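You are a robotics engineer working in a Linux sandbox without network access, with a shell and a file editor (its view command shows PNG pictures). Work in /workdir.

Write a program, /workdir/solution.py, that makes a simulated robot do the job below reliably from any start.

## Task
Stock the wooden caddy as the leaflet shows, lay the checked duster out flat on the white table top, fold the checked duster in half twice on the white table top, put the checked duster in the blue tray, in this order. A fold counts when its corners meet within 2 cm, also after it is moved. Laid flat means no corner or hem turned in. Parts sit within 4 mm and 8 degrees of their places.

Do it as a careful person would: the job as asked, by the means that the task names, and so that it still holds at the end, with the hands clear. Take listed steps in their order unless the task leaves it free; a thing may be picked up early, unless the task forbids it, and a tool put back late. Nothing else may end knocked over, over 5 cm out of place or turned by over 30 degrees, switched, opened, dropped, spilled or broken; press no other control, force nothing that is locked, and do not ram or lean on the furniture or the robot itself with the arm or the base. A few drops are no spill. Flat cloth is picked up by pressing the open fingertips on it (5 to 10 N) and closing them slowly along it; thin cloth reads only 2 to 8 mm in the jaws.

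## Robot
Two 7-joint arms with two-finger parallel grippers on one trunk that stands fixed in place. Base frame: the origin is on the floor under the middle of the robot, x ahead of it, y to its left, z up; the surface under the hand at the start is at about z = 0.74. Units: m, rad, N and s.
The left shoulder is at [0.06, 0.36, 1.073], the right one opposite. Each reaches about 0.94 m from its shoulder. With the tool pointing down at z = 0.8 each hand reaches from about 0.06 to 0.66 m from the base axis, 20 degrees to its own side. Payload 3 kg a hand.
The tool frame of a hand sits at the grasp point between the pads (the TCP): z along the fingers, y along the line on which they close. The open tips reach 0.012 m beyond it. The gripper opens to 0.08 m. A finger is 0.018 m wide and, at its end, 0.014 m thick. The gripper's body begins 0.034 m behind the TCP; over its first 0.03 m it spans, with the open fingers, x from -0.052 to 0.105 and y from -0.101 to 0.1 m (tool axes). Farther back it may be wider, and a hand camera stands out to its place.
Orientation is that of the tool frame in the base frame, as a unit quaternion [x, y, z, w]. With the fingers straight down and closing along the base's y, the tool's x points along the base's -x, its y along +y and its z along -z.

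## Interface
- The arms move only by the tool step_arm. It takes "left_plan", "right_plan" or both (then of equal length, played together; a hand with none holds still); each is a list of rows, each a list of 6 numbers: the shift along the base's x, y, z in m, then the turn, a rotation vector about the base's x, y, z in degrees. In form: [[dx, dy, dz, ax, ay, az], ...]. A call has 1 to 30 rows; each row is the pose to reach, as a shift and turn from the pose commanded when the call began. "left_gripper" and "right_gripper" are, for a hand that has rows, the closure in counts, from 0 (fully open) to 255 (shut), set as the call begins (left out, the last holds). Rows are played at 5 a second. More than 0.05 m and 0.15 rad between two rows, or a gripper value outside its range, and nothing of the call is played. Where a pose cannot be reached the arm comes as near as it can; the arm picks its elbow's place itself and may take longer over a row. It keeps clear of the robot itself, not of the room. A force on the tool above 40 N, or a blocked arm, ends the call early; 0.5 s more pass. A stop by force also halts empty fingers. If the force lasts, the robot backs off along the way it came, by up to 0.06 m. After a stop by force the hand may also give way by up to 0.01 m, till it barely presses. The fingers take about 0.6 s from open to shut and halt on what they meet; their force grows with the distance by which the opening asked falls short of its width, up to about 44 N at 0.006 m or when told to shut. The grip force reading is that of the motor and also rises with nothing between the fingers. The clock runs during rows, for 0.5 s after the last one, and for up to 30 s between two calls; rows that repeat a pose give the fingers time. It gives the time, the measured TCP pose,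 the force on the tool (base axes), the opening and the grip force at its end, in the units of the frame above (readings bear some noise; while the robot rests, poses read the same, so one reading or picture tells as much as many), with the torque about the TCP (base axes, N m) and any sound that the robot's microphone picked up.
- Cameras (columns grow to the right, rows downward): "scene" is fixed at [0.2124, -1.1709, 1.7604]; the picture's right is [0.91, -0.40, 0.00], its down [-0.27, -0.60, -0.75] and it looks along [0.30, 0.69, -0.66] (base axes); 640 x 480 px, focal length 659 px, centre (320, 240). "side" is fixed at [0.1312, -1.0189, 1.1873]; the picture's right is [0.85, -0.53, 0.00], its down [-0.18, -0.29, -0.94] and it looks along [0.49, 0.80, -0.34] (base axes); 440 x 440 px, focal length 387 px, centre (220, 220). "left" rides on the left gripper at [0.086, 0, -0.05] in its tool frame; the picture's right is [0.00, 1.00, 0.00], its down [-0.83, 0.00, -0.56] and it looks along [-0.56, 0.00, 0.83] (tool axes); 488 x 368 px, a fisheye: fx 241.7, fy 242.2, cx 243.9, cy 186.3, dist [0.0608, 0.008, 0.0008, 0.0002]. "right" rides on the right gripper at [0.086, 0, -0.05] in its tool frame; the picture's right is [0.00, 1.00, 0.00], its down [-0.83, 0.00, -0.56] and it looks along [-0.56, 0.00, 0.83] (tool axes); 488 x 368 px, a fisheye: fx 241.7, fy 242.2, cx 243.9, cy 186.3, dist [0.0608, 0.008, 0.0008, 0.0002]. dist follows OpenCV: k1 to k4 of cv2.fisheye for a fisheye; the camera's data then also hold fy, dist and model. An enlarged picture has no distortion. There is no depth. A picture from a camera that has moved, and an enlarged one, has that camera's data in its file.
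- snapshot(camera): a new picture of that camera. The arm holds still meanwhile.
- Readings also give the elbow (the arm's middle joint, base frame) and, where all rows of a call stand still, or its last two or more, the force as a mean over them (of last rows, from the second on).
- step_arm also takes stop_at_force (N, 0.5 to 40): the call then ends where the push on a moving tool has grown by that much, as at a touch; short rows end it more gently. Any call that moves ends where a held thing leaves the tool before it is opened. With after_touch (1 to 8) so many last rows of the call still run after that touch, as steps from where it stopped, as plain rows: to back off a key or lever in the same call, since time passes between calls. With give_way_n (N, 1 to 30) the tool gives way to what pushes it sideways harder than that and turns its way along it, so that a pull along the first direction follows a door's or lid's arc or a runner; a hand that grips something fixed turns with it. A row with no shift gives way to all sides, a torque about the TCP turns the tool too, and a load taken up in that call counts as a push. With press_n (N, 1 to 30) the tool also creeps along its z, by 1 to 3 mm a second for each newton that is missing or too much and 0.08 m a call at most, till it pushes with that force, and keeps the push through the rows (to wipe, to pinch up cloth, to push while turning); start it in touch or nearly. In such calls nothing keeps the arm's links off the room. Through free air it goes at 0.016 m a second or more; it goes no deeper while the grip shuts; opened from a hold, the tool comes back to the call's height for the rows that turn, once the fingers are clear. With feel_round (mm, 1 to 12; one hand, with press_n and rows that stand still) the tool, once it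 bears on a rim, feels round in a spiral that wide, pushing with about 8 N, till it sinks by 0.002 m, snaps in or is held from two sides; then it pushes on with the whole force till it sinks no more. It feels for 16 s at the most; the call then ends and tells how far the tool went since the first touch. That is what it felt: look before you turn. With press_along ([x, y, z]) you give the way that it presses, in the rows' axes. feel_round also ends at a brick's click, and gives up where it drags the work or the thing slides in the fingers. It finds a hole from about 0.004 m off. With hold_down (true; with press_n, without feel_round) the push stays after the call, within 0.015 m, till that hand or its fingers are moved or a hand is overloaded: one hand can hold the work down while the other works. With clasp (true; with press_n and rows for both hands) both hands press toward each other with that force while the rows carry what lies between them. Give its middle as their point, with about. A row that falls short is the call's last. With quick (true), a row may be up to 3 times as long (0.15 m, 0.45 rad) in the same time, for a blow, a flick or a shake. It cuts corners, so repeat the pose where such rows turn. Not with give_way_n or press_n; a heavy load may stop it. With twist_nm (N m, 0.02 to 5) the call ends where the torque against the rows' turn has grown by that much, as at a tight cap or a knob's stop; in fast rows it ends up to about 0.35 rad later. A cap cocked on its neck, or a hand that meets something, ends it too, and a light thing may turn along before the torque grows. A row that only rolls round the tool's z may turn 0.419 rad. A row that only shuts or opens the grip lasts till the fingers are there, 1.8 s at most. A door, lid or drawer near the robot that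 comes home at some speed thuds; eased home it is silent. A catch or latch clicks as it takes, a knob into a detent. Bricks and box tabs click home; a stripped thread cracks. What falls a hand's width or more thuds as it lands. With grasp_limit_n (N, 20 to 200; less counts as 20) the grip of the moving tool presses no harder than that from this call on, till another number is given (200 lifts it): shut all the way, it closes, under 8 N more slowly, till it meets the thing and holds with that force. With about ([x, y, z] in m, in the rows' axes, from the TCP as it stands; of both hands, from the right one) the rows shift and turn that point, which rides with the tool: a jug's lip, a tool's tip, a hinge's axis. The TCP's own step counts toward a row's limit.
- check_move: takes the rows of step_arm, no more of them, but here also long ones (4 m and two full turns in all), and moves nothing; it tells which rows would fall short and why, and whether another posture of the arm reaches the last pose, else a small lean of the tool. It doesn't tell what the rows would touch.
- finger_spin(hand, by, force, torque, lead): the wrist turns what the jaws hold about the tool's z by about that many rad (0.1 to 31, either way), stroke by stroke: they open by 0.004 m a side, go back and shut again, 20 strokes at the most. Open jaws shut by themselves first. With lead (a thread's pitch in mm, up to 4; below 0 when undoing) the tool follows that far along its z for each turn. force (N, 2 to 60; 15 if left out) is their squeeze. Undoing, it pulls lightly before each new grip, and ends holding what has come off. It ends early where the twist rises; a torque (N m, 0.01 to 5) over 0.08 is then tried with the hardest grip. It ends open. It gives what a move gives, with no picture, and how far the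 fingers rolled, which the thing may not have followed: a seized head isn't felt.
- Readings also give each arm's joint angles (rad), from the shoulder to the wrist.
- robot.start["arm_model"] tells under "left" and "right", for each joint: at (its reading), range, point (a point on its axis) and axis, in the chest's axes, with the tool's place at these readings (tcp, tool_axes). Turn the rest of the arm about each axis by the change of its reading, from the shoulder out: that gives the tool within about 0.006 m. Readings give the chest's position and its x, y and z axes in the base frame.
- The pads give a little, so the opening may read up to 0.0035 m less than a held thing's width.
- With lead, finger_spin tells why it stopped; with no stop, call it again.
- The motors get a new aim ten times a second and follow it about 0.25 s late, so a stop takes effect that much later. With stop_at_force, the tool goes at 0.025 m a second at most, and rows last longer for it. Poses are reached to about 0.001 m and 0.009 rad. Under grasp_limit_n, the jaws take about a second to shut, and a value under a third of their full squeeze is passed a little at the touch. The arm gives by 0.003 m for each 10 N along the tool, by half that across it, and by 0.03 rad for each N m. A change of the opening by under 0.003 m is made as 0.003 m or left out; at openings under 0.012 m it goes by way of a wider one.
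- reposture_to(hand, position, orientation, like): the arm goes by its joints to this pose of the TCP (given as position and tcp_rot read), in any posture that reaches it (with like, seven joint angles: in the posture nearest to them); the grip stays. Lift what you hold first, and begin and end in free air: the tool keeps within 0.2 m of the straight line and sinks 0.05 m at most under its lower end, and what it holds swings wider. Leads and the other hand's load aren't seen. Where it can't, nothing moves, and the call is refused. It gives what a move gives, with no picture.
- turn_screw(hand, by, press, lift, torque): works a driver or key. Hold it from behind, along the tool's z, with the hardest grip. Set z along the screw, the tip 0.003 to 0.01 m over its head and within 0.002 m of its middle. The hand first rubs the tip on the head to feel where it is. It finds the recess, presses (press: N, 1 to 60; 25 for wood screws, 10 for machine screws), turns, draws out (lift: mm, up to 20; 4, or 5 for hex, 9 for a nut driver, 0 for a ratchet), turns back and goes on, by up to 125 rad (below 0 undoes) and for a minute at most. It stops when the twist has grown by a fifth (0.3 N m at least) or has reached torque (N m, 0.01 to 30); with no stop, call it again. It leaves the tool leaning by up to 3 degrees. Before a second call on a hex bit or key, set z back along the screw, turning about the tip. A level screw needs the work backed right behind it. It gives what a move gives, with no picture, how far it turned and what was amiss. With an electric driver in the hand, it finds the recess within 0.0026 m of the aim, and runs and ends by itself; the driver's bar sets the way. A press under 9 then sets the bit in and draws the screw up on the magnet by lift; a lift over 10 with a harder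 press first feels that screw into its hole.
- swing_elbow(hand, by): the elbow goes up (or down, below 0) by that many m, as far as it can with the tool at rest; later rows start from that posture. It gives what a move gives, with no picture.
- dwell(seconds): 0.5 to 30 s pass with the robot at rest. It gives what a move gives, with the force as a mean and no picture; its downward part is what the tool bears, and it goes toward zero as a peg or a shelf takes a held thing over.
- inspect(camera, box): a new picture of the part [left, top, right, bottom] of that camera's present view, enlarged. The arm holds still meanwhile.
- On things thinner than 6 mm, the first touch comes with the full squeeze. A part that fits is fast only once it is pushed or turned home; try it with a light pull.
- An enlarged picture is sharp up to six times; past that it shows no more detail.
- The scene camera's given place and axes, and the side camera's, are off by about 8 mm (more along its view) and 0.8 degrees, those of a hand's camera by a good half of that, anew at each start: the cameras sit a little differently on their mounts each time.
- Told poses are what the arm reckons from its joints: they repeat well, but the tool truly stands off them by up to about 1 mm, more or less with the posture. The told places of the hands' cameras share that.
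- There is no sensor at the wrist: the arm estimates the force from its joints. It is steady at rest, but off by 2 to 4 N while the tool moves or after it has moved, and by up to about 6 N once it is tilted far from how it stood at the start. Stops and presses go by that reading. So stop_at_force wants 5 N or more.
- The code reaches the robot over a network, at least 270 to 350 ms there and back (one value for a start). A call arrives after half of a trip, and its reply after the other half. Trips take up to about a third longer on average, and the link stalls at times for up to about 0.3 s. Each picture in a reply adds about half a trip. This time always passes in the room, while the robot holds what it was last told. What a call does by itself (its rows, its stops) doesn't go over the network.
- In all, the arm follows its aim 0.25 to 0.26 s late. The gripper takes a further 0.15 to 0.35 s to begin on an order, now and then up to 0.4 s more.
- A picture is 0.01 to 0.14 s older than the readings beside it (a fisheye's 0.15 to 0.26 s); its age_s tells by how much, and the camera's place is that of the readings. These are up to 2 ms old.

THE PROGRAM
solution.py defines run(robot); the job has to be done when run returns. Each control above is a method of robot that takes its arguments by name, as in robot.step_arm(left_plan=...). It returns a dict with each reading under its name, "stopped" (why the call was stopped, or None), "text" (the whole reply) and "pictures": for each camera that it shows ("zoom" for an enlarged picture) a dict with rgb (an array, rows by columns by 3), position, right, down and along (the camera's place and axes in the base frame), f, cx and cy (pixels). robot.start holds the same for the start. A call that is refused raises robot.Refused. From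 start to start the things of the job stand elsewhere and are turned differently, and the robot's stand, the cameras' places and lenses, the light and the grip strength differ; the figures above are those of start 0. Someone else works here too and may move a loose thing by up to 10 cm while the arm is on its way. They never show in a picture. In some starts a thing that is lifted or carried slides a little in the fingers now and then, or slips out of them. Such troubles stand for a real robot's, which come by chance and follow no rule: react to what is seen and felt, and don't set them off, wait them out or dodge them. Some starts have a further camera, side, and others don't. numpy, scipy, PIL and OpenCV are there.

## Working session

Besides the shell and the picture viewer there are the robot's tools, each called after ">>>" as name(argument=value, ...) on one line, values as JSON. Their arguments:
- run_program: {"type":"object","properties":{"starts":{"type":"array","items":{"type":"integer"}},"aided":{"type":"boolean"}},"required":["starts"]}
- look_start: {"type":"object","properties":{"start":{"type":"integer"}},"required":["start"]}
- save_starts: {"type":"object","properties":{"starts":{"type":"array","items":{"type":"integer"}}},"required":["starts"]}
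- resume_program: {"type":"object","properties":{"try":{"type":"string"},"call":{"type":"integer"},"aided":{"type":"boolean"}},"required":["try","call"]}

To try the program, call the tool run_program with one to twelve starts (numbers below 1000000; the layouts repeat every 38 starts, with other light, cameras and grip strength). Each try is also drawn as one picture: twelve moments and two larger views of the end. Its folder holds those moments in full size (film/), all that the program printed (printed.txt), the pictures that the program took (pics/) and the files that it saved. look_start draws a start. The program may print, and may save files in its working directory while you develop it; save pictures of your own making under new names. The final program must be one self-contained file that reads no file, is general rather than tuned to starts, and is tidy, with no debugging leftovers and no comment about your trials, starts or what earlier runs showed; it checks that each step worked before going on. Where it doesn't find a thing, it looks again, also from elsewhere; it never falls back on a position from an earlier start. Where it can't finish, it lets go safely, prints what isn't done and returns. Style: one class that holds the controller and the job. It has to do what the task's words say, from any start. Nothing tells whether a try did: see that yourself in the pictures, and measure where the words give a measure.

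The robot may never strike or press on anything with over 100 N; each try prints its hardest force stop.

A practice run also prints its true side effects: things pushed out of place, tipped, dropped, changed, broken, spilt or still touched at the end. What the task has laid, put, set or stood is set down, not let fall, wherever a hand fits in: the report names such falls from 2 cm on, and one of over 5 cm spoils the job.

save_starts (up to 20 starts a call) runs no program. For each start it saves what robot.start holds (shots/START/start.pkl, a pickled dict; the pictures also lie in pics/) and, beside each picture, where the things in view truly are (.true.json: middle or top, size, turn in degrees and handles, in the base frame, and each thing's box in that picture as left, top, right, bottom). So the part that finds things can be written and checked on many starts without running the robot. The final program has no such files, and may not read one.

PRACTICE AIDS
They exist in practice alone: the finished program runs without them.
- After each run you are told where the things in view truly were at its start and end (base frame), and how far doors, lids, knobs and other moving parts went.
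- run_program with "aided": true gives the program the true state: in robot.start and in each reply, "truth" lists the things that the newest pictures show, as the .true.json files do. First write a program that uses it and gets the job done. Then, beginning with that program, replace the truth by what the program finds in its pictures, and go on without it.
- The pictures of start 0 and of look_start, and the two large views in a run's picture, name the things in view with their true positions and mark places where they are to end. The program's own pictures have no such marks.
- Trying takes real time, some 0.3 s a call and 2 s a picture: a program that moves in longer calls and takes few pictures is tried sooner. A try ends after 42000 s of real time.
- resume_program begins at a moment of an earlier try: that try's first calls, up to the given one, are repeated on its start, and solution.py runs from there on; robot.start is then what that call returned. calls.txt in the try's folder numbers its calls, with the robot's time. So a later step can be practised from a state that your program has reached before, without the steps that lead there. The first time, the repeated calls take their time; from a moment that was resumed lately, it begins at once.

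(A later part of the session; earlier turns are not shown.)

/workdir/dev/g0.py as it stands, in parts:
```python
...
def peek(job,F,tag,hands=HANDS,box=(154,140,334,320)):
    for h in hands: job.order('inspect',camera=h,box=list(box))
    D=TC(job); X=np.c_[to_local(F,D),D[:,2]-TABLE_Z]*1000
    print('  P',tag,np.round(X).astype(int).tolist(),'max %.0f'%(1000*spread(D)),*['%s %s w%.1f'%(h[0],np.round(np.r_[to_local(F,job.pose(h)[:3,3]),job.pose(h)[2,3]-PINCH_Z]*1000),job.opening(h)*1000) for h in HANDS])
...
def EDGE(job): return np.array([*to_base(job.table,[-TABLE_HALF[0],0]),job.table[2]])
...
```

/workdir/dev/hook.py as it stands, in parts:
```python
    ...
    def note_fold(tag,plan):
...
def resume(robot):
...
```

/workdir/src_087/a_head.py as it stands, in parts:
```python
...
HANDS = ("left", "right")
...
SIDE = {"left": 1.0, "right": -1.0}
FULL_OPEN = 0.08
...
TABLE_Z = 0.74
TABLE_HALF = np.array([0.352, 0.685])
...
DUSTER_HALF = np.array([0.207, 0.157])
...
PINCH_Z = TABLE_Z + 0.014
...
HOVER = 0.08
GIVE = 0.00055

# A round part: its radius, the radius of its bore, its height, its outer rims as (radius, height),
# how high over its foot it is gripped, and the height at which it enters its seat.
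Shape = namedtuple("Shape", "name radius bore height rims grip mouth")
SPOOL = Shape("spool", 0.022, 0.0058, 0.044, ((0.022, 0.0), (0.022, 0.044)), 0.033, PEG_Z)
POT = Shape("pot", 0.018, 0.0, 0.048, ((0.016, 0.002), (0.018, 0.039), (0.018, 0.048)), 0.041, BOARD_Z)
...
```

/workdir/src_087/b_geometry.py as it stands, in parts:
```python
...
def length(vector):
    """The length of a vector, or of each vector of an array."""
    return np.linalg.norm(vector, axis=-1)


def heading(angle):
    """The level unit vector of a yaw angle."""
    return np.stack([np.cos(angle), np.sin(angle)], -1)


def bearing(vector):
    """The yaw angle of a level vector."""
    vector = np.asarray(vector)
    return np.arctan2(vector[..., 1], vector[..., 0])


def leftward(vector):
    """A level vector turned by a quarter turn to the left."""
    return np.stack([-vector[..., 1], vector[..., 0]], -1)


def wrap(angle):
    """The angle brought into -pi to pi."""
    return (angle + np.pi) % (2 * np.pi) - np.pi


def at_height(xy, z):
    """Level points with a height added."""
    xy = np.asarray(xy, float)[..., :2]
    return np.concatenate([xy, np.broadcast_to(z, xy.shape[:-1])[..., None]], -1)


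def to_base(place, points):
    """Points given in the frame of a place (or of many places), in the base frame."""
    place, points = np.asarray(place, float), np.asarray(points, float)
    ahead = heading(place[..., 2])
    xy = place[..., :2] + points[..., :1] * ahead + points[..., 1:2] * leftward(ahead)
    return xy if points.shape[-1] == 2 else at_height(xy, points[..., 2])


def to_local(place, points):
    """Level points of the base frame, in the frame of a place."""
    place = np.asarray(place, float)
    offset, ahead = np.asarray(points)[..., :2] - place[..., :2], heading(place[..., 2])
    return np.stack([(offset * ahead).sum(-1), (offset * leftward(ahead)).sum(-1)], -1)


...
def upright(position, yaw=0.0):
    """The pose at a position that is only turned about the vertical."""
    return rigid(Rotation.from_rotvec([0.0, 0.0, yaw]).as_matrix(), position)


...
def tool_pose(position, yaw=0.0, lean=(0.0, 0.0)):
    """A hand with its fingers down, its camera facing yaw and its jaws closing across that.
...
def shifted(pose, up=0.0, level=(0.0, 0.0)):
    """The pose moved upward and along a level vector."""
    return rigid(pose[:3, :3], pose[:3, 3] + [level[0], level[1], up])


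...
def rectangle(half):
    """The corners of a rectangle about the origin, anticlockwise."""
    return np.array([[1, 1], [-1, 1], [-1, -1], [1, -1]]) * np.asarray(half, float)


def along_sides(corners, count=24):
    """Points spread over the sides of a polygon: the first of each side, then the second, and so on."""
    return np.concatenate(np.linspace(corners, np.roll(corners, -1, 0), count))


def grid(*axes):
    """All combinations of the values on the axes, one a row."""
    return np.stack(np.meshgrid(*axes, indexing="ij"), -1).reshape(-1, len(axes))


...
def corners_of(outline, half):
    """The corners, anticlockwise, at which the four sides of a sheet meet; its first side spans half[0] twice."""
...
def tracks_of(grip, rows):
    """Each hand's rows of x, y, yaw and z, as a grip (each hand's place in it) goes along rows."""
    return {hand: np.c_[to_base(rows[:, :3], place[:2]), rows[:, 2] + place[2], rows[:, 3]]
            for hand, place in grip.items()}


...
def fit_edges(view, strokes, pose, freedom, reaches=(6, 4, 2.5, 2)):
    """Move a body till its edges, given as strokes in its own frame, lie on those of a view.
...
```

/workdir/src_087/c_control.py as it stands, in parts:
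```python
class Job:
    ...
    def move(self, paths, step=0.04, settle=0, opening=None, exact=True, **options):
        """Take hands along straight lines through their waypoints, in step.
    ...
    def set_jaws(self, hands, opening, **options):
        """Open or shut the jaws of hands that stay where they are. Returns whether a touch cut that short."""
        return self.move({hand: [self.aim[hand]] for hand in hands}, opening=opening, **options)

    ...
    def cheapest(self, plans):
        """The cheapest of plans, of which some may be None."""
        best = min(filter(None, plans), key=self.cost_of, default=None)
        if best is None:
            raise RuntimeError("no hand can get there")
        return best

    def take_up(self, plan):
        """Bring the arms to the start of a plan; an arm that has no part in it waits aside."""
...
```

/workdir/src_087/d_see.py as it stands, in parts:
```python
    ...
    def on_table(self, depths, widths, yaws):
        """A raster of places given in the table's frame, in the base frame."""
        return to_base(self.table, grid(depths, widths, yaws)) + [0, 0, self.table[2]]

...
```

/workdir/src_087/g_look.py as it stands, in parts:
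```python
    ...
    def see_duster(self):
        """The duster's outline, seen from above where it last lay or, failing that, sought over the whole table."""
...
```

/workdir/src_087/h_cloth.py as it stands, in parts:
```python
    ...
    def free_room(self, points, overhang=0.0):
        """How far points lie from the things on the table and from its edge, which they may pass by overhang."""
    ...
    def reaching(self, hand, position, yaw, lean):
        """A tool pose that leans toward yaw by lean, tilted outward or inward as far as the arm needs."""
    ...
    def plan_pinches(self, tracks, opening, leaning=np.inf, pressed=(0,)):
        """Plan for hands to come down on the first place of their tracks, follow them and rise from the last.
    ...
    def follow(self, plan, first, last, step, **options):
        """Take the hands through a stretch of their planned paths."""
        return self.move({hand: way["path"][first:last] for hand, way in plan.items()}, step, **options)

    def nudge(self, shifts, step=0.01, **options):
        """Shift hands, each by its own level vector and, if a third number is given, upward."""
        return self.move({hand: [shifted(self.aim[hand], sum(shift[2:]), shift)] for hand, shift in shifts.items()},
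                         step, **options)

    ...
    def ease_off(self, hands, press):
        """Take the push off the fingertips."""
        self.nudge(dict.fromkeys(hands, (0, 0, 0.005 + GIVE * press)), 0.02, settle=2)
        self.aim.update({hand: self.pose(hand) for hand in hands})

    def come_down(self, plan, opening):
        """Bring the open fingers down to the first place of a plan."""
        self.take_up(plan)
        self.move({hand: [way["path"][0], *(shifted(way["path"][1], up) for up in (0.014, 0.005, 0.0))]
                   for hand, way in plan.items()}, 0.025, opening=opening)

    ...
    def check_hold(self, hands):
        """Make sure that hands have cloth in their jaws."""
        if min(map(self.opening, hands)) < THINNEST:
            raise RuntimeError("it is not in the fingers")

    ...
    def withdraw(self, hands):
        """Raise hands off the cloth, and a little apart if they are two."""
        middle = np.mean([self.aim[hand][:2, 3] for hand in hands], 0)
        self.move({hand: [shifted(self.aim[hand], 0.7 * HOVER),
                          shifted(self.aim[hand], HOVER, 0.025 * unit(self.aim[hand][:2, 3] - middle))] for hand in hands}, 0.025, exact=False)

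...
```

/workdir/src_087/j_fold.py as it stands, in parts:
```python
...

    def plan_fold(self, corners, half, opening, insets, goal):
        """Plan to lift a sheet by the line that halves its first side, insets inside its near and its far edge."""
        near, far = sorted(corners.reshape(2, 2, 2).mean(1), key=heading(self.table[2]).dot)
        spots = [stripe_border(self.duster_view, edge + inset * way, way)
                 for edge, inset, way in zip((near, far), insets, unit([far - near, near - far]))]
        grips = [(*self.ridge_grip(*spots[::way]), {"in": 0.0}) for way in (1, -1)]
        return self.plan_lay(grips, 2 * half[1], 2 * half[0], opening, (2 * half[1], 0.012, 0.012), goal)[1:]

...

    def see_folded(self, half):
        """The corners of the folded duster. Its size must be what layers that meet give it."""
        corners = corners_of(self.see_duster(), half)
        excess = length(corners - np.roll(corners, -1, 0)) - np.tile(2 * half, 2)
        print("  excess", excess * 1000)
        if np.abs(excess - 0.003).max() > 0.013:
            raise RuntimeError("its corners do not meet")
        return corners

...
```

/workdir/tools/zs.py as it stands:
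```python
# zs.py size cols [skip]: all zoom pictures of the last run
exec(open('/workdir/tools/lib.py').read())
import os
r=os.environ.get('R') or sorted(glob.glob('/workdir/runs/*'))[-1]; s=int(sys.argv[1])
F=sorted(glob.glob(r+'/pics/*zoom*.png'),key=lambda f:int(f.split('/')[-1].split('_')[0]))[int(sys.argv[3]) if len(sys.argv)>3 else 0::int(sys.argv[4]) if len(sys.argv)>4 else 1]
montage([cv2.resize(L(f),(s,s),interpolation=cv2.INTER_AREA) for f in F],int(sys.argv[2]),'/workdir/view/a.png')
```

```bash
cd /workdir && python3 - <<'E'
import re
p='src/j_fold.py'; s=open(p).read()
a=s.index('    def plan_fold('); b=s.index('    def see_folded(')
s=s[:a]+'''    def see_edge(self, outline):
        """Correct the table's place by where the last view of the duster shows its near edge."""
        widths = to_local(self.table, self.duster)[1] + np.arange(-0.3, 0.3, 0.005)
        points = at_height(grid([-TABLE_HALF[0]], widths), 0.0)
        points = points[length(to_base(self.table, points[:, :2])[:, None] - outline).min(1) > 0.015]
        pose, share = fit_edges(self.duster_view, np.stack([points, points + [0, 0.001, 0]], 1),
                                upright(at_height(self.table, TABLE_Z), self.table[2]), [0.01, 0, 0, 0, 0, 0.01], (9, 5, 3))
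        print("  edge", to_local(self.table, pose[:2, 3])[0], bearing(pose[:2, 0]) - self.table[2], share)
        if share > 0.5:
            self.table = np.array([*pose[:2, 3], bearing(pose[:2, 0])])

    def see_sheet(self, half):
        """The corners of the duster as a sheet of these half sides, anticlockwise; the second and the third are its nearer end."""
        outline = self.see_duster()
        self.see_edge(outline)
        corners = corners_of(outline, half)
        return np.roll(corners, 2 * ((corners[0] - corners[1]) @ heading(self.table[2]) < 0), 0)

    def shove(self, start, goal):
        """Press one hand's open fingers on the duster's middle and slide it from one place to another."""
        turn = wrap(goal[2] - start[2])
        rows = np.array([[*start, PINCH_Z + 0.01],
                         *([*goal[:2] + back * heading(self.table[2]), start[2] + turn, PINCH_Z + 0.01]
                           for back in (0.04 * min(abs(turn), 1), 0.0))])
        plan = self.cheapest([self.plan_pinches(tracks_of({hand: np.array([0.0, 0.0, np.pi / 2])}, rows), FULL_OPEN, pressed=range(3))
                              for hand in HANDS])
        self.come_down(plan, FULL_OPEN)
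        push = {"press_n": 8, "press_along": [0, 0, -1]}
        self.nudge(dict.fromkeys(plan, (0, 0)), settle=4, **push)
        self.move({hand: [shifted(pose, self.aim[hand][2, 3] - pose[2, 3]) for pose in way["path"][2:-1]]
                   for hand, way in plan.items()}, 0.012, settle=2, **push)
        self.ease_off(plan, 8)
        self.withdraw(plan)
        self.duster = goal[:2]

    def plan_fold(self, corners):
        """Plan to hook up a sheet's near hem at the table's edge, carry it over and lay it on the far one."""
        choices, ahead = {}, heading(self.table[2])
        span = (corners[0] - corners[1] + corners[3] - corners[2]) / 2
        for hand, near, far in zip(HANDS, corners[1:3], corners[::3]):
            inward = -SIDE[hand] * leftward(ahead)
            edge = near + HOOK_INSET * inward - (to_local(self.table, near)[0] + TABLE_HALF[0]) * ahead
            way = ((far - edge) @ ahead - HOOK_DEPTH) * ahead + (span @ inward) * inward
            choices[hand] = []
            for yaw, lean in grid([-np.pi / 2, np.pi / 2], [0.0, 0.2, 0.4]):
                hook = [tool_pose(at_height(edge + depth * ahead, TABLE_Z + up), self.table[2] + yaw, HOOK_TILT * ahead + lean * inward)
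                        for depth, up in HOOK_TRACK]
                carry = [self.reaching(hand, at_height(edge + share * way + more * ahead, PINCH_Z + up), self.table[2] + yaw,
                                       -lean * SIDE[hand] * np.sign(yaw))
                         for share, more, up in ((0.5, 0.0, 0.42 * length(way)), (1, -0.03, 0.04), (1, 0.0, 0.01), (1, 0.035, 0.012), (1, 0.035, HOVER))]
                choices[hand].append((lean, hook + carry))
        return self.plan(choices, FULL_OPEN, 0.0, swings=(0.0, -0.5, 0.5, -1.0, 1.0, -1.4, 1.4))

    def fold_spot(self, half):
        """A place for a sheet of these half sides, its near hem just over the table's edge, at which the hands can fold it."""
        middle = to_local(self.table, [0.55, 0.0])[1]
        for place in self.on_table([half[0] - OVERHANG - TABLE_HALF[0]], sorted(np.arange(-0.3, 0.3, 0.03), key=lambda along: abs(along - middle)), [0.0]):
            corners = to_base(place, rectangle(half))
            if self.free_room(along_sides(corners), 1).min() > 0.03 and self.plan_fold(corners):
                return place
        raise RuntimeError("there is no place at which the hands can fold it")

    def fold(self, half):
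        """Fold the duster, a sheet of these half sides, across its length."""
        goal = self.fold_spot(half)
        for attempt in range(6):
            corners = self.see_sheet(half)
            overhangs = -TABLE_HALF[0] - to_local(self.table, corners[1:3])[:, 0]
            print("  overhangs", overhangs * 1000)
            if np.abs(overhangs - OVERHANG).max() < 0.002 + 0.0003 * attempt and length(corners.mean(0) - goal[:2]) < 0.02:
                break
            hem = np.array([*corners[1:3].mean(0), bearing(leftward(corners[2] - corners[1]))])
            edge = to_base(self.table, [-TABLE_HALF[0] - OVERHANG, to_local(self.table, goal)[1], self.table[2]])
            self.shove(*(to_base(place, [half[0], 0.0, place[2]]) for place in (hem, edge)))
        else:
            raise RuntimeError("it would not lie along the table's edge")
        plan = self.cheapest([self.plan_fold(corners)])
        self.take_up(plan)
        self.note_fold("start", plan)
        self.follow(plan, 0, 2, 0.015, opening=FULL_OPEN)
        self.follow(plan, 2, 5, 0.004)
        self.follow(plan, 5, 6, 0.006, opening=0.0, grasp_limit_n=200, settle=3)
        self.note_fold("shut", plan)
        self.check_hold(plan)
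        self.folded = True
        self.follow(plan, 6, 9, 0.012)
        self.note_fold("over", plan)
        self.set_jaws(plan, 0.03)
        self.follow(plan, 9, 10, 0.01)
        self.withdraw(plan)
        self.note_fold("end", plan)
        self.duster = to_base(goal, [half[0] / 2, 0.0])

'''+s[b:]
open(p,'w').write(s)
p='src/a_head.py'; s=open(p).read()
s=s.replace('GIVE = 0.00055\n','''GIVE = 0.00055
OVERHANG = 0.008
HOOK_TILT, HOOK_INSET, HOOK_DEPTH = 0.25, 0.02, 0.019
# How far inside the table's edge and how high over it the open hand goes, as its outer finger lifts a hem.
HOOK_TRACK = ((0.008, 0.07), (0.008, 0.0065), (0.028, 0.0065), (0.034, 0.0115), (0.034, 0.0235), (0.034, 0.039))
''')
open(p,'w').write(s)
E
python3 tools/states.py runs/082_start148:dust06 runs/082_start148:dust07
cat > dev/g1.py <<'E'
def run(robot):
    job=resume(robot); job.loose=[p for p in job.loose if p.spot[1]<0.25]; E=EDGE(job)
    job.note_fold=lambda t,p:peek(job,E,t,HANDS if t in('shut','over') else ['right'],(144,130,344,330))
    try:
        job.fold(DUSTER_HALF); job.fold(DUSTER_HALF[::-1]/[1,2])
        C=job.see_sheet(DUSTER_HALF/2); P=np.array([*C.mean(0),bearing(C[0]-C[1])]); job.shove(P,P+[0,0,3.1]); job.see_folded(DUSTER_HALF/2); peek(job,E,'turned',())
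    except Exception: traceback.print_exc(file=sys.stdout)
E
tools/build.sh dev/hook.py dev/states.py dev/g0.py dev/g1.py; grep -n "DUSTER 6 " -B1 runs/082_start148/log.txt | cut -c1-150
```

```text
runs/082_start148 call 138
runs/082_start148 call 161
171-#138 324.3/487 insp right  
172:  DUSTER 6 [[0.364, 0.115], [0.672, 0.182], [0.757, -0.221], [0.452, -0.281]] adj [315. 412. 311. 406.] 0.75 1.0
```

>>> resume_program(try="082_start148", call=138, aided=true)

```text
start 148: the program ran to its end; ended at 444 s after 60 calls; force stops 0; side effects: none; picture: runs/088_start148/film.png
truly, at the start (base frame, m): wooden caddy middle [0.583, 0.498, 0.78], turned -84.0 degrees; white sleeving spool middle [0.422, 0.678, 0.762], turned 2.0 degrees; red sleeving spool middle [0.338, 0.408, 0.762], turned 130.0 degrees; yellow sleeving spool middle [0.523, 0.294, 0.762], turned 134.0 degrees; green sleeving spool middle [0.435, 0.422, 0.762], turned 30.0 degrees; blue terminal pot middle [0.426, 0.219, 0.764], turned 130.0 degrees; red terminal pot middle [0.356, 0.329, 0.764], turned -94.0 degrees; yellow terminal pot middle [0.346, 0.612, 0.764], turned -7.0 degrees; amber tape roll middle [0.302, 0.492, 0.749], turned 161.0 degrees; amber tape roll middle [0.388, 0.544, 0.749], turned -90.0 degrees; amber tape roll middle [0.619, 0.704, 0.749], turned -160.0 degrees; checked duster middle [0.631, 0.011, 0.766], its own corners [[0.51, 0.058, 0.741], [0.594, 0.01, 0.741], [0.739, -0.057, 0.741], [0.566, -0.049, 0.743]], 21% lying open; white table top top [0.691, 0.121, 0.74], turned -77.0 degrees; tray top [0.722, -0.334, 0.744], turned -72.0 degrees
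truly, at the end (base frame, m): wooden caddy middle [0.583, 0.498, 0.78], turned -84.0 degrees; white sleeving spool middle [0.422, 0.678, 0.762], turned 2.0 degrees; red sleeving spool middle [0.338, 0.408, 0.762], turned 130.0 degrees; yellow sleeving spool middle [0.523, 0.294, 0.762], turned 134.0 degrees; green sleeving spool middle [0.435, 0.422, 0.762], turned 30.0 degrees; blue terminal pot middle [0.426, 0.219, 0.764], turned 130.0 degrees; red terminal pot middle [0.356, 0.329, 0.764], turned -94.0 degrees; yellow terminal pot middle [0.346, 0.612, 0.764], turned -7.0 degrees; amber tape roll middle [0.302, 0.492, 0.749], turned 161.0 degrees; amber tape roll middle [0.388, 0.544, 0.749], turned -90.0 degrees; amber tape roll middle [0.619, 0.704, 0.749], turned -160.0 degrees; checked duster middle [0.526, -0.064, 0.752], its own corners [[0.622, 0.028, 0.742], [0.698, -0.084, 0.741], [0.597, -0.16, 0.75], [0.351, -0.028, 0.748]], 37% lying open; white table top top [0.691, 0.121, 0.74], turned -77.0 degrees; tray top [0.659, -0.437, 0.744], turned -78.0 degrees
```

```bash
cd /workdir && r=$(ls -d runs/* | tail -1); grep -v '^#\|DUSTER\|MOVED' $r/log.txt | cut -c1-200; python3 tools/zs.py 200 8 0
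```

```text
  edge 0.00191384324782869 0.004245484988081499 1.0
  overhangs [ -25.7217 -346.0952]
  edge -0.0008539673938666692 0.0017923285074323003 1.0
  overhangs [  24.498  -200.4103]
  edge 2.2442665945717048e-05 -0.00026786841252371407 1.0
  overhangs [  22.1309 -160.8747]
  edge -0.00029155417201848807 -5.2086279022645066e-06 1.0
  overhangs [-305.564    31.4833]
  edge 0.0002904487404106212 0.00039366579613756003 1.0
  overhangs [  28.7135 -203.7605]
  edge -8.733093250658443e-05 -0.00032887162408357096 1.0
  overhangs [ -4.8582 -25.0621]
Traceback (most recent call last):
  File "solution.py", line 2549, in run
  File "solution.py", line 2222, in fold
    raise RuntimeError("it would not lie along the table's edge")
RuntimeError: it would not lie along the table's edge
```

View /workdir/view/a.png

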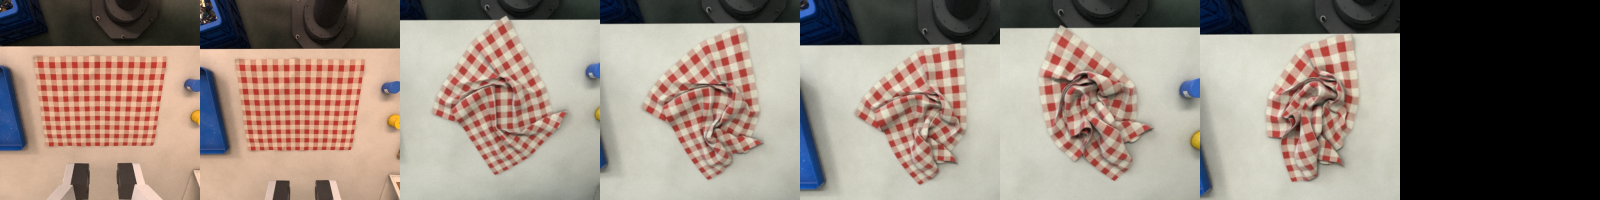

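```bash
cd /workdir && python3 - <<'E'
p='src/j_fold.py'; s=open(p).read()
a=s.index('    def shove('); b=s.index('        self.come_down(plan, FULL_OPEN)')
s=s[:a]+'''    def plan_shove(self, start, goal, half):
        """Plan to press on a sheet with both hands and slide it from one place to another."""
        turn, (along, across) = wrap(goal[2] - start[2]), np.maximum(half - 0.05, 0.085)
        shares = np.linspace(0, 1, 2 + int(abs(turn) / 0.2))[:, None]
        places = start + shares * [*(goal - start)[:2], turn] + [*heading(self.table[2]), 0] * np.sqrt(shares - shares ** 2) * half[1]
        rows = np.c_[places, np.full(len(places), PINCH_Z + 0.009)]
        pairs = [[(back * along, across, np.pi / 2), (back * along, -across, np.pi / 2)] for back in (-1, -0.6, -0.3, 0) if abs(turn) < 0.4]
        for pair, way in itertools.product([*pairs, [(along, 0, 0), (-along, 0, 0)]], (1, -1)):
            tracks = tracks_of(dict(zip(HANDS, np.array(pair[::way]))), rows)
            plan = (tracks["left"] - tracks["right"])[:, 1].mean() > 0 and self.plan_pinches(tracks, FULL_OPEN, pressed=range(len(rows)))
            if plan:
                return plan
        return None

    def shove(self, start, goal, half):
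        """Slide a sheet of these half sides from one place to another."""
        plan = self.cheapest([self.plan_shove(start, goal, half)])
'''+s[b:]
s=s.replace("for place in (hem, edge)))","for place in (hem, edge)), half)")
open(p,'w').write(s)
E
cat > dev/g1.py <<'E'
def run(robot):
    job=resume(robot); job.loose=[p for p in job.loose if p.spot[1]<0.25]; E=EDGE(job)
    job.note_fold=lambda t,p:peek(job,E,t,HANDS if t in('shut','over') else ['right'],(144,130,344,330))
    try:
        job.fold(DUSTER_HALF); job.fold(DUSTER_HALF[::-1]/[1,2])
        for k in range(2):
            C=job.see_sheet(DUSTER_HALF/2); P=np.array([*C.mean(0),bearing(C[0]-C[1])]); job.shove(P,P+[0,0,np.pi/2],DUSTER_HALF/2); peek(job,E,'turned',['right'])
        job.see_folded(DUSTER_HALF/2)
    except Exception: traceback.print_exc(file=sys.stdout)
E
tools/build.sh dev/hook.py dev/states.py dev/g0.py dev/g1.py
```

```text
(no output)
```

>>> resume_program(try="082_start148", call=138, aided=true)

```text
start 148: the program ran to its end; ended at 387 s after 31 calls; force stops 0; side effects: sk cloth is still touched; picture: runs/089_start148/film.png
truly, at the start (base frame, m): wooden caddy middle [0.583, 0.498, 0.78], turned -84.0 degrees; white sleeving spool middle [0.422, 0.678, 0.762], turned 2.0 degrees; red sleeving spool middle [0.338, 0.408, 0.762], turned 130.0 degrees; yellow sleeving spool middle [0.523, 0.294, 0.762], turned 134.0 degrees; green sleeving spool middle [0.435, 0.422, 0.762], turned 30.0 degrees; blue terminal pot middle [0.426, 0.219, 0.764], turned 130.0 degrees; red terminal pot middle [0.356, 0.329, 0.764], turned -94.0 degrees; yellow terminal pot middle [0.346, 0.612, 0.764], turned -7.0 degrees; amber tape roll middle [0.302, 0.492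, 0.749], turned 161.0 degrees; amber tape roll middle [0.388, 0.544, 0.749], turned -90.0 degrees; amber tape roll middle [0.619, 0.704, 0.749], turned -160.0 degrees; checked duster middle [0.631, 0.011, 0.766], its own corners [[0.51, 0.058, 0.741], [0.594, 0.01, 0.741], [0.739, -0.057, 0.741], [0.566, -0.049, 0.743]], 21% lying open; white table top top [0.691, 0.121, 0.74], turned -77.0 degrees; tray top [0.722, -0.334, 0.744], turned -72.0 degrees
truly, at the end (base frame, m): wooden caddy middle [0.583, 0.498, 0.78], turned -84.0 degrees; white sleeving spool middle [0.422, 0.678, 0.762], turned 2.0 degrees; red sleeving spool middle [0.338, 0.408, 0.762], turned 130.0 degrees; yellow sleeving spool middle [0.523, 0.294, 0.762], turned 134.0 degrees; green sleeving spool middle [0.435, 0.422, 0.762], turned 30.0 degrees; blue terminal pot middle [0.426, 0.219, 0.764], turned 130.0 degrees; red terminal pot middle [0.356, 0.329, 0.764], turned -94.0 degrees; yellow terminal pot middle [0.346, 0.612, 0.764], turned -7.0 degrees; amber tape roll middle [0.302, 0.492, 0.749], turned 161.0 degrees; amber tape roll middle [0.388, 0.544, 0.749], turned -90.0 degrees; amber tape roll middle [0.619, 0.704, 0.749], turned -160.0 degrees; checked duster middle [0.564, 0.006, 0.742], its own corners [[0.727, 0.206, 0.741], [0.798, -0.099, 0.741], [0.437, -0.164, 0.763], [0.372, 0.098, 0.778]], 97% lying open; white table top top [0.691, 0.121, 0.74], turned -77.0 degrees; tray top [0.659, -0.437, 0.744], turned -78.0 degrees; blue tray middle [0.659, -0.437, 0.757], turned -78.0 degrees
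```

```bash
cd /workdir && r=$(ls -d runs/* | tail -1); grep -v '^#\|DUSTER\|MOVED\|  edge' $r/log.txt | cut -c1-200; python3 tools/zs.py 200 8 1
```

```text
  overhangs [ -25.735  -346.0914]
  overhangs [8.2953 7.453 ]
  P start [[404, 75, 1], [409, -238, 1], [-1, -243, 10], [-3, 66, 8]] max 515 l [ 9. 52. 56.] w80.0 r [  11. -227.   56.] w79.7
  P shut [[404, 75, 1], [409, -238, 1], [42, -225, 23], [34, 45, 38]] max 471 l [35. 54. 25.] w1.7 r [  36. -227.   25.] w0.0
Traceback (most recent call last):
  File "solution.py", line 2558, in run
  File "solution.py", line 2239, in fold
    self.check_hold(plan)
    ~~~~~~~~~~~~~~~^^^^^^
  File "solution.py", line 1908, in check_hold
    raise RuntimeError("it is not in the fingers")
RuntimeError: it is not in the fingers
```

View /workdir/view/a.png

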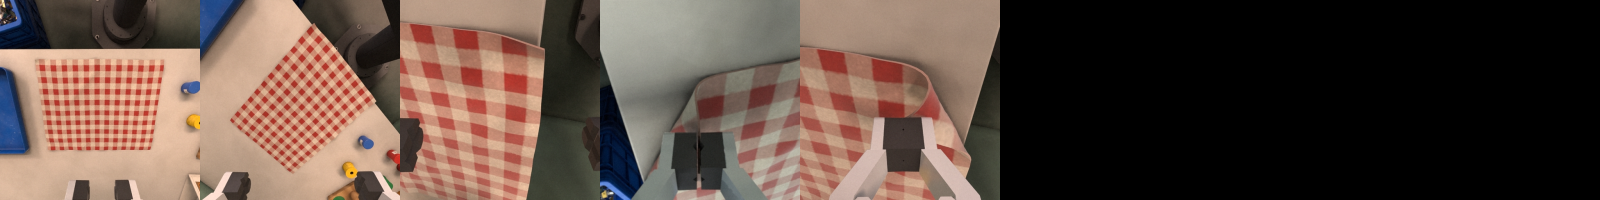

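```bash
cd /workdir && python3 - <<'E'
p='src/j_fold.py'; s=open(p).read()
s=s.replace('''        self.follow(plan, 5, 6, 0.006, opening=0.0, grasp_limit_n=200, settle=3)
''','''        for k, opening in enumerate(np.linspace(FULL_OPEN, 0.0, 5)[1:], 5):
            self.follow(plan, k, k + 1, 0.003, opening=opening, grasp_limit_n=200)
''').replace("self.follow(plan, 6, 9, 0.012)","self.follow(plan, 9, -2, 0.012)").replace("self.follow(plan, 9, 10, 0.01)","self.follow(plan, -2, -1, 0.01)")
s=s.replace("((0.5, 0.0, 0.42 * length(way)),","((0, 0.04, 0.04), (0.5, 0.0, 0.42 * length(way)),")
open(p,'w').write(s)
p='src/a_head.py'; s=open(p).read()
s=s.replace("(0.034, 0.0235), (0.034, 0.039))","*np.linspace((0.034, 0.0235), (0.015, 0.018), 5))")
open(p,'w').write(s)
E
tools/build.sh dev/hook.py dev/states.py dev/g0.py dev/g1.py
```

```text
(no output)
```

>>> resume_program(try="082_start148", call=138, aided=true)

```text
start 148: the program ran to its end; ended at 484 s after 76 calls; force stops 0; side effects: none; picture: runs/090_start148/film.png
truly, at the start (base frame, m): wooden caddy middle [0.583, 0.498, 0.78], turned -84.0 degrees; white sleeving spool middle [0.422, 0.678, 0.762], turned 2.0 degrees; red sleeving spool middle [0.338, 0.408, 0.762], turned 130.0 degrees; yellow sleeving spool middle [0.523, 0.294, 0.762], turned 134.0 degrees; green sleeving spool middle [0.435, 0.422, 0.762], turned 30.0 degrees; blue terminal pot middle [0.426, 0.219, 0.764], turned 130.0 degrees; red terminal pot middle [0.356, 0.329, 0.764], turned -94.0 degrees; yellow terminal pot middle [0.346, 0.612, 0.764], turned -7.0 degrees; amber tape roll middle [0.302, 0.492, 0.749], turned 161.0 degrees; amber tape roll middle [0.388, 0.544, 0.749], turned -90.0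 degrees; amber tape roll middle [0.619, 0.704, 0.749], turned -160.0 degrees; checked duster middle [0.631, 0.011, 0.766], its own corners [[0.51, 0.058, 0.741], [0.594, 0.01, 0.741], [0.739, -0.057, 0.741], [0.566, -0.049, 0.743]], 21% lying open; white table top top [0.691, 0.121, 0.74], turned -77.0 degrees; tray top [0.722, -0.334, 0.744], turned -72.0 degrees
truly, at the end (base frame, m): wooden caddy middle [0.583, 0.498, 0.78], turned -84.0 degrees; white sleeving spool middle [0.422, 0.678, 0.762], turned 2.0 degrees; red sleeving spool middle [0.338, 0.408, 0.762], turned 130.0 degrees; yellow sleeving spool middle [0.523, 0.294, 0.762], turned 134.0 degrees; green sleeving spool middle [0.435, 0.422, 0.762], turned 30.0 degrees; blue terminal pot middle [0.426, 0.219, 0.764], turned 130.0 degrees; red terminal pot middle [0.356, 0.329, 0.764], turned -94.0 degrees; yellow terminal pot middle [0.346, 0.612, 0.764], turned -7.0 degrees; amber tape roll middle [0.302, 0.492, 0.749], turned 161.0 degrees; amber tape roll middle [0.388, 0.544, 0.749], turned -90.0 degrees; amber tape roll middle [0.619, 0.704, 0.749], turned -160.0 degrees; checked duster middle [0.611, 0.0, 0.745], its own corners [[0.695, -0.089, 0.741], [0.7, -0.077, 0.761], [0.714, -0.071, 0.756], [0.688, -0.092, 0.742]], 27% lying open; white table top top [0.691, 0.121, 0.74], turned -77.0 degrees; tray top [0.659, -0.437, 0.744], turned -78.0 degrees
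```

```bash
cd /workdir && r=$(ls -d runs/* | tail -1); grep -v '^#\|DUSTER\|MOVED\|  edge' $r/log.txt | cut -c1-200; python3 tools/zs.py 200 8 1
```

```text
  overhangs [ -25.7636 -346.1646]
  overhangs [8.9029 7.0623]
  P start [[405, 75, 1], [408, -239, 1], [-1, -244, 10], [-4, 66, 8]] max 516 l [10. 51. 56.] w80.0 r [  11. -228.   56.] w79.7
  P shut [[405, 75, 1], [408, -239, 1], [18, -244, 19], [14, 59, 30]] max 502 l [17. 51.  4.] w1.9 r [  18. -227.    4.] w1.8
  P over [[416, 76, 1], [410, -240, 1], [395, -239, 25], [389, 64, 36]] max 316 l [390.  57.  10.] w1.9 r [ 395. -221.   10.] w1.8
  P end [[416, 76, 1], [410, -240, 1], [408, -241, 2], [418, 68, 2]] max 317 l [425.  82.  91.] w29.9 r [ 431. -246.   91.] w29.8
  overhangs [-202.8495 -410.0292]
  overhangs [7.5475 9.7472]
  P start [[313, -193, 1], [-3, -193, 0], [-6, -190, 1], [306, -195, 2]] max 319 l [ 9. -7. 56.] w80.0 r [  10. -173.   56.] w79.6
  P shut [[305, -202, 1], [19, -191, 1], [16, -193, 12], [297, -204, 2]] max 289 l [17. -7.  4.] w2.5 r [  19. -173.    6.] w4.9
  P over [[309, -205, 1], [292, -192, 8], [294, -194, 19], [303, -207, 2]] max 27 l [300.  -8.  12.] w2.9 r [ 295. -175.   11.] w3.7
  P end [[310, -207, 1], [318, -196, 21], [333, -193, 16], [303, -208, 2]] max 36 l [335.  18.  92.] w30.5 r [ 329. -199.   92.] w29.7
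Traceback (most recent call last):
  File "solution.py", line 2561, in run
  File "solution.py", line 2181, in shove
    plan = self.cheapest([self.plan_shove(start, goal, half)])
  File "solution.py", line 982, in cheapest
    raise RuntimeError("no hand can get there")
RuntimeError: no hand can get there
```

View /workdir/view/a.png

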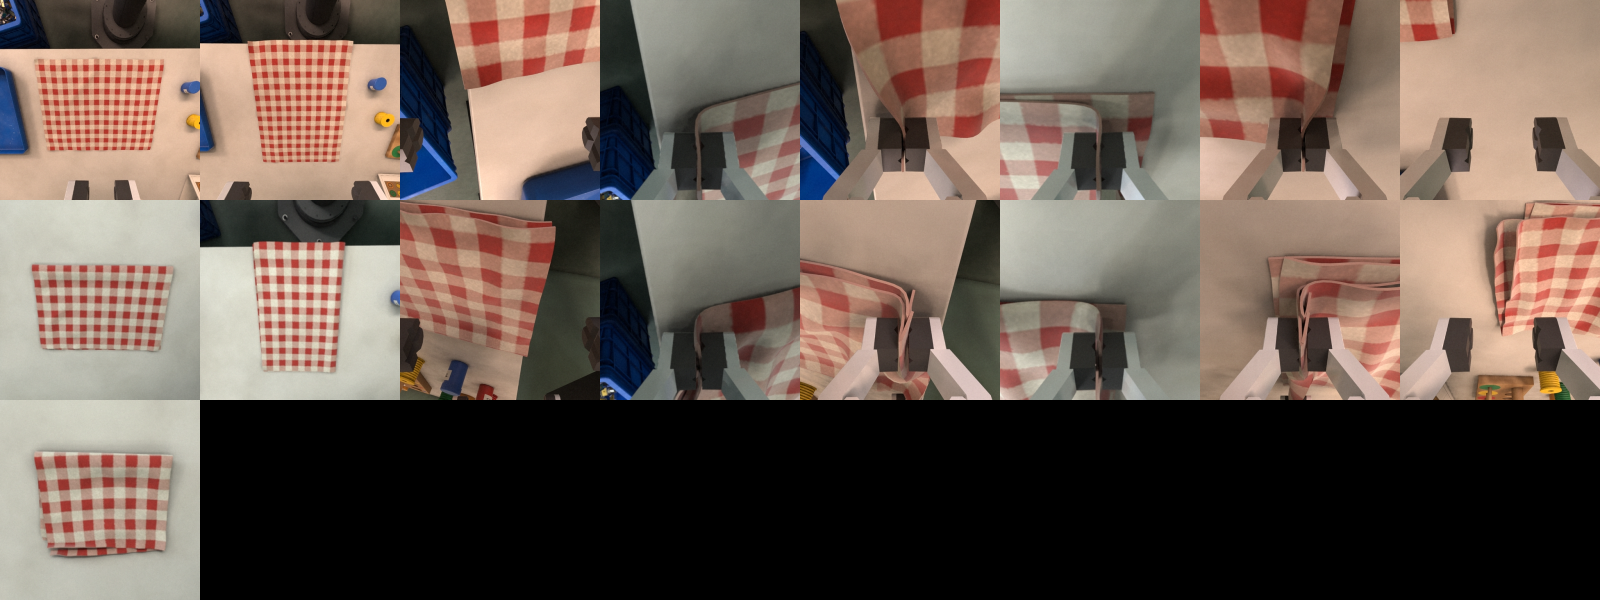

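```bash
cd /workdir && python3 - <<'E'
p='src/j_fold.py'; s=open(p).read()
s=s.replace("((0, 0.04, 0.04), (0.5, 0.0, 0.42 * length(way)), (1, -0.03, 0.04), (1, 0.0, 0.01), (1, 0.035, 0.012), (1, 0.035, HOVER))",
 "((0, 0.04, 0.035), (0.5, 0.0, 0.49 * length(way)), (1, -0.03, 0.04), (1, 0.0, 0.01), (1, 0.035, 0.011), (1, 0.035, HOVER))")
s=s.replace("+ (span @ inward) * inward\n","+ (span @ inward) * inward + stagger * leftward(ahead)\n").replace("def plan_fold(self, corners):","def plan_fold(self, corners, stagger=0.0):")
s=s.replace("def fold(self, half):","def fold(self, half, stagger=0.0):").replace("self.cheapest([self.plan_fold(corners)])","self.cheapest([self.plan_fold(corners, stagger)])")
s=s.replace("@ heading(self.table[2]) < 0), 0)","@ heading(self.table[2] - 0.7) < 0), 0)")
s=s.replace('''        for pair, way in itertools.product([*pairs''','''        if abs(turn) > 2.5:
            return self.cheapest([self.plan_pinches(tracks_of({hand: np.array([0, 0, np.pi / 2])}, rows), FULL_OPEN, pressed=range(len(rows))) for hand in HANDS])
        for pair, way in itertools.product([*pairs''')
open(p,'w').write(s)
p='src/a_head.py'; s=open(p).read()
s=s.replace("OVERHANG = 0.008","OVERHANG = 0.0105").replace("0.25, 0.02, 0.019","0.25, 0.02, 0.02")
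s=s.replace("(0.028, 0.0065), (0.034, 0.0115), *np.linspace((0.034, 0.0235), (0.015, 0.018), 5))","(0.028, 0.0065), (0.035, 0.0115), (0.035, 0.025),\n              *np.linspace((0.029, 0.0235), (0.009, 0.018), 4))")
open(p,'w').write(s)
E
cat > dev/g1.py <<'E'
def run(robot):
    job=resume(robot); job.loose=[p for p in job.loose if p.spot[1]<0.25]
    job.note_fold=lambda t,p:peek(job,EDGE(job),t,HANDS if t in('shut','over') else ['right'],(144,130,344,330))
    try:
        job.fold(DUSTER_HALF,-0.003); job.fold(DUSTER_HALF[::-1]/[1,2])
        C=job.see_sheet(DUSTER_HALF/2); P=np.array([*C.mean(0),bearing(C[0]-C[1])]); job.shove(P,P+[-0.08,0,3.1],DUSTER_HALF/2); peek(job,EDGE(job),'turned',['right'])
        job.see_folded(DUSTER_HALF/2)
    except Exception: traceback.print_exc(file=sys.stdout)
E
tools/build.sh dev/hook.py dev/states.py dev/g0.py dev/g1.py
```

```text
(no output)
```

>>> resume_program(try="082_start148", call=138, aided=true)

```text
start 148: the program ran to its end; ended at 540 s after 101 calls; force stops 1, the hardest at 64 N; side effects: none; picture: runs/091_start148/film.png
truly, at the start (base frame, m): wooden caddy middle [0.583, 0.498, 0.78], turned -84.0 degrees; white sleeving spool middle [0.422, 0.678, 0.762], turned 2.0 degrees; red sleeving spool middle [0.338, 0.408, 0.762], turned 130.0 degrees; yellow sleeving spool middle [0.523, 0.294, 0.762], turned 134.0 degrees; green sleeving spool middle [0.435, 0.422, 0.762], turned 30.0 degrees; blue terminal pot middle [0.426, 0.219, 0.764], turned 130.0 degrees; red terminal pot middle [0.356, 0.329, 0.764], turned -94.0 degrees; yellow terminal pot middle [0.346, 0.612, 0.764], turned -7.0 degrees; amber tape roll middle [0.302, 0.492, 0.749], turned 161.0 degrees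; amber tape roll middle [0.388, 0.544, 0.749], turned -90.0 degrees; amber tape roll middle [0.619, 0.704, 0.749], turned -160.0 degrees; checked duster middle [0.631, 0.011, 0.766], its own corners [[0.51, 0.058, 0.741], [0.594, 0.01, 0.741], [0.739, -0.057, 0.741], [0.566, -0.049, 0.743]], 21% lying open; white table top top [0.691, 0.121, 0.74], turned -77.0 degrees; tray top [0.722, -0.334, 0.744], turned -72.0 degrees
truly, at the end (base frame, m): wooden caddy middle [0.583, 0.498, 0.78], turned -84.0 degrees; white sleeving spool middle [0.422, 0.678, 0.762], turned 2.0 degrees; red sleeving spool middle [0.338, 0.408, 0.762], turned 130.0 degrees; yellow sleeving spool middle [0.523, 0.294, 0.762], turned 134.0 degrees; green sleeving spool middle [0.435, 0.422, 0.762], turned 30.0 degrees; blue terminal pot middle [0.426, 0.219, 0.764], turned 130.0 degrees; red terminal pot middle [0.356, 0.329, 0.764], turned -94.0 degrees; yellow terminal pot middle [0.346, 0.612, 0.764], turned -7.0 degrees; amber tape roll middle [0.302, 0.492, 0.749], turned 161.0 degrees; amber tape roll middle [0.388, 0.544, 0.749], turned -90.0 degrees; amber tape roll middle [0.619, 0.704, 0.749], turned -160.0 degrees; checked duster middle [0.529, 0.01, 0.744], its own corners [[0.473, -0.099, 0.744], [0.473, -0.101, 0.746], [0.482, -0.101, 0.747], [0.478, -0.102, 0.743]], 26% lying open; white table top top [0.691, 0.121, 0.74], turned -77.0 degrees; tray top [0.659, -0.437, 0.744], turned -78.0 degrees
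```

```bash
cd /workdir && r=$(ls -d runs/* | tail -1); grep -v '^#\|DUSTER\|MOVED\|  edge' $r/log.txt | cut -c1-200; python3 tools/zs.py 200 8 4
```

```text
  overhangs [-347.1278  -28.2221]
  overhangs [ 7.0453 11.1016]
  overhangs [9.0553 9.8107]
  P start [[-6, -247, 1], [-5, 68, 1], [406, 62, 10], [401, -246, 9]] max 515 l [ 8. 50. 56.] w80.0 r [   8. -227.   56.] w79.7
  P shut [[9, -245, 19], [8, 64, 21], [406, 62, 10], [401, -245, 9]] max 502 l [ 9. 50.  4.] w1.9 r [   9. -227.    4.] w1.8
  P over [[387, -251, 26], [392, 58, 27], [414, 64, 5], [403, -246, 9]] max 317 l [392.  45.  10.] w1.9 r [ 388. -233.   10.] w1.8
  P end [[400, -252, 9], [414, 60, 6], [414, 64, 6], [404, -247, 8]] max 317 l [427.  69.  91.] w29.9 r [ 423. -258.   91.] w29.8
  overhangs [-415.8748 -209.0337]
  overhangs [10.8429  9.3204]
  P start [[310, 9, 9], [-4, 12, 6], [-8, 12, 5], [305, 12, 8]] max 318 l [ 8. -5. 56.] w80.0 r [   8. -172.   56.] w79.6
  P shut [[309, 10, 9], [10, 8, 23], [9, 9, 22], [305, 12, 8]] max 301 l [10. -5.  5.] w3.1 r [   9. -171.    4.] w2.7
  P over [[322, 7, 4], [294, 8, 29], [294, 9, 29], [317, 10, 1]] max 38 l [294.  -6.  13.] w2.7 r [ 296. -172.   13.] w2.8
  P end [[324, 10, 4], [324, 11, 6], [315, 13, 7], [318, 12, 3]] max 10 l [329.  20.  91.] w29.6 r [ 330. -197.   91.] w29.6
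  P turned [[89, -167, 4], [89, -169, 6], [98, -171, 7], [93, -171, 3]] max 10 l [ 93. 493. 286.] w29.6 r [166. -73.  86.] w79.9
  excess [ 0.1644  7.274   5.0212 -0.7796]
```

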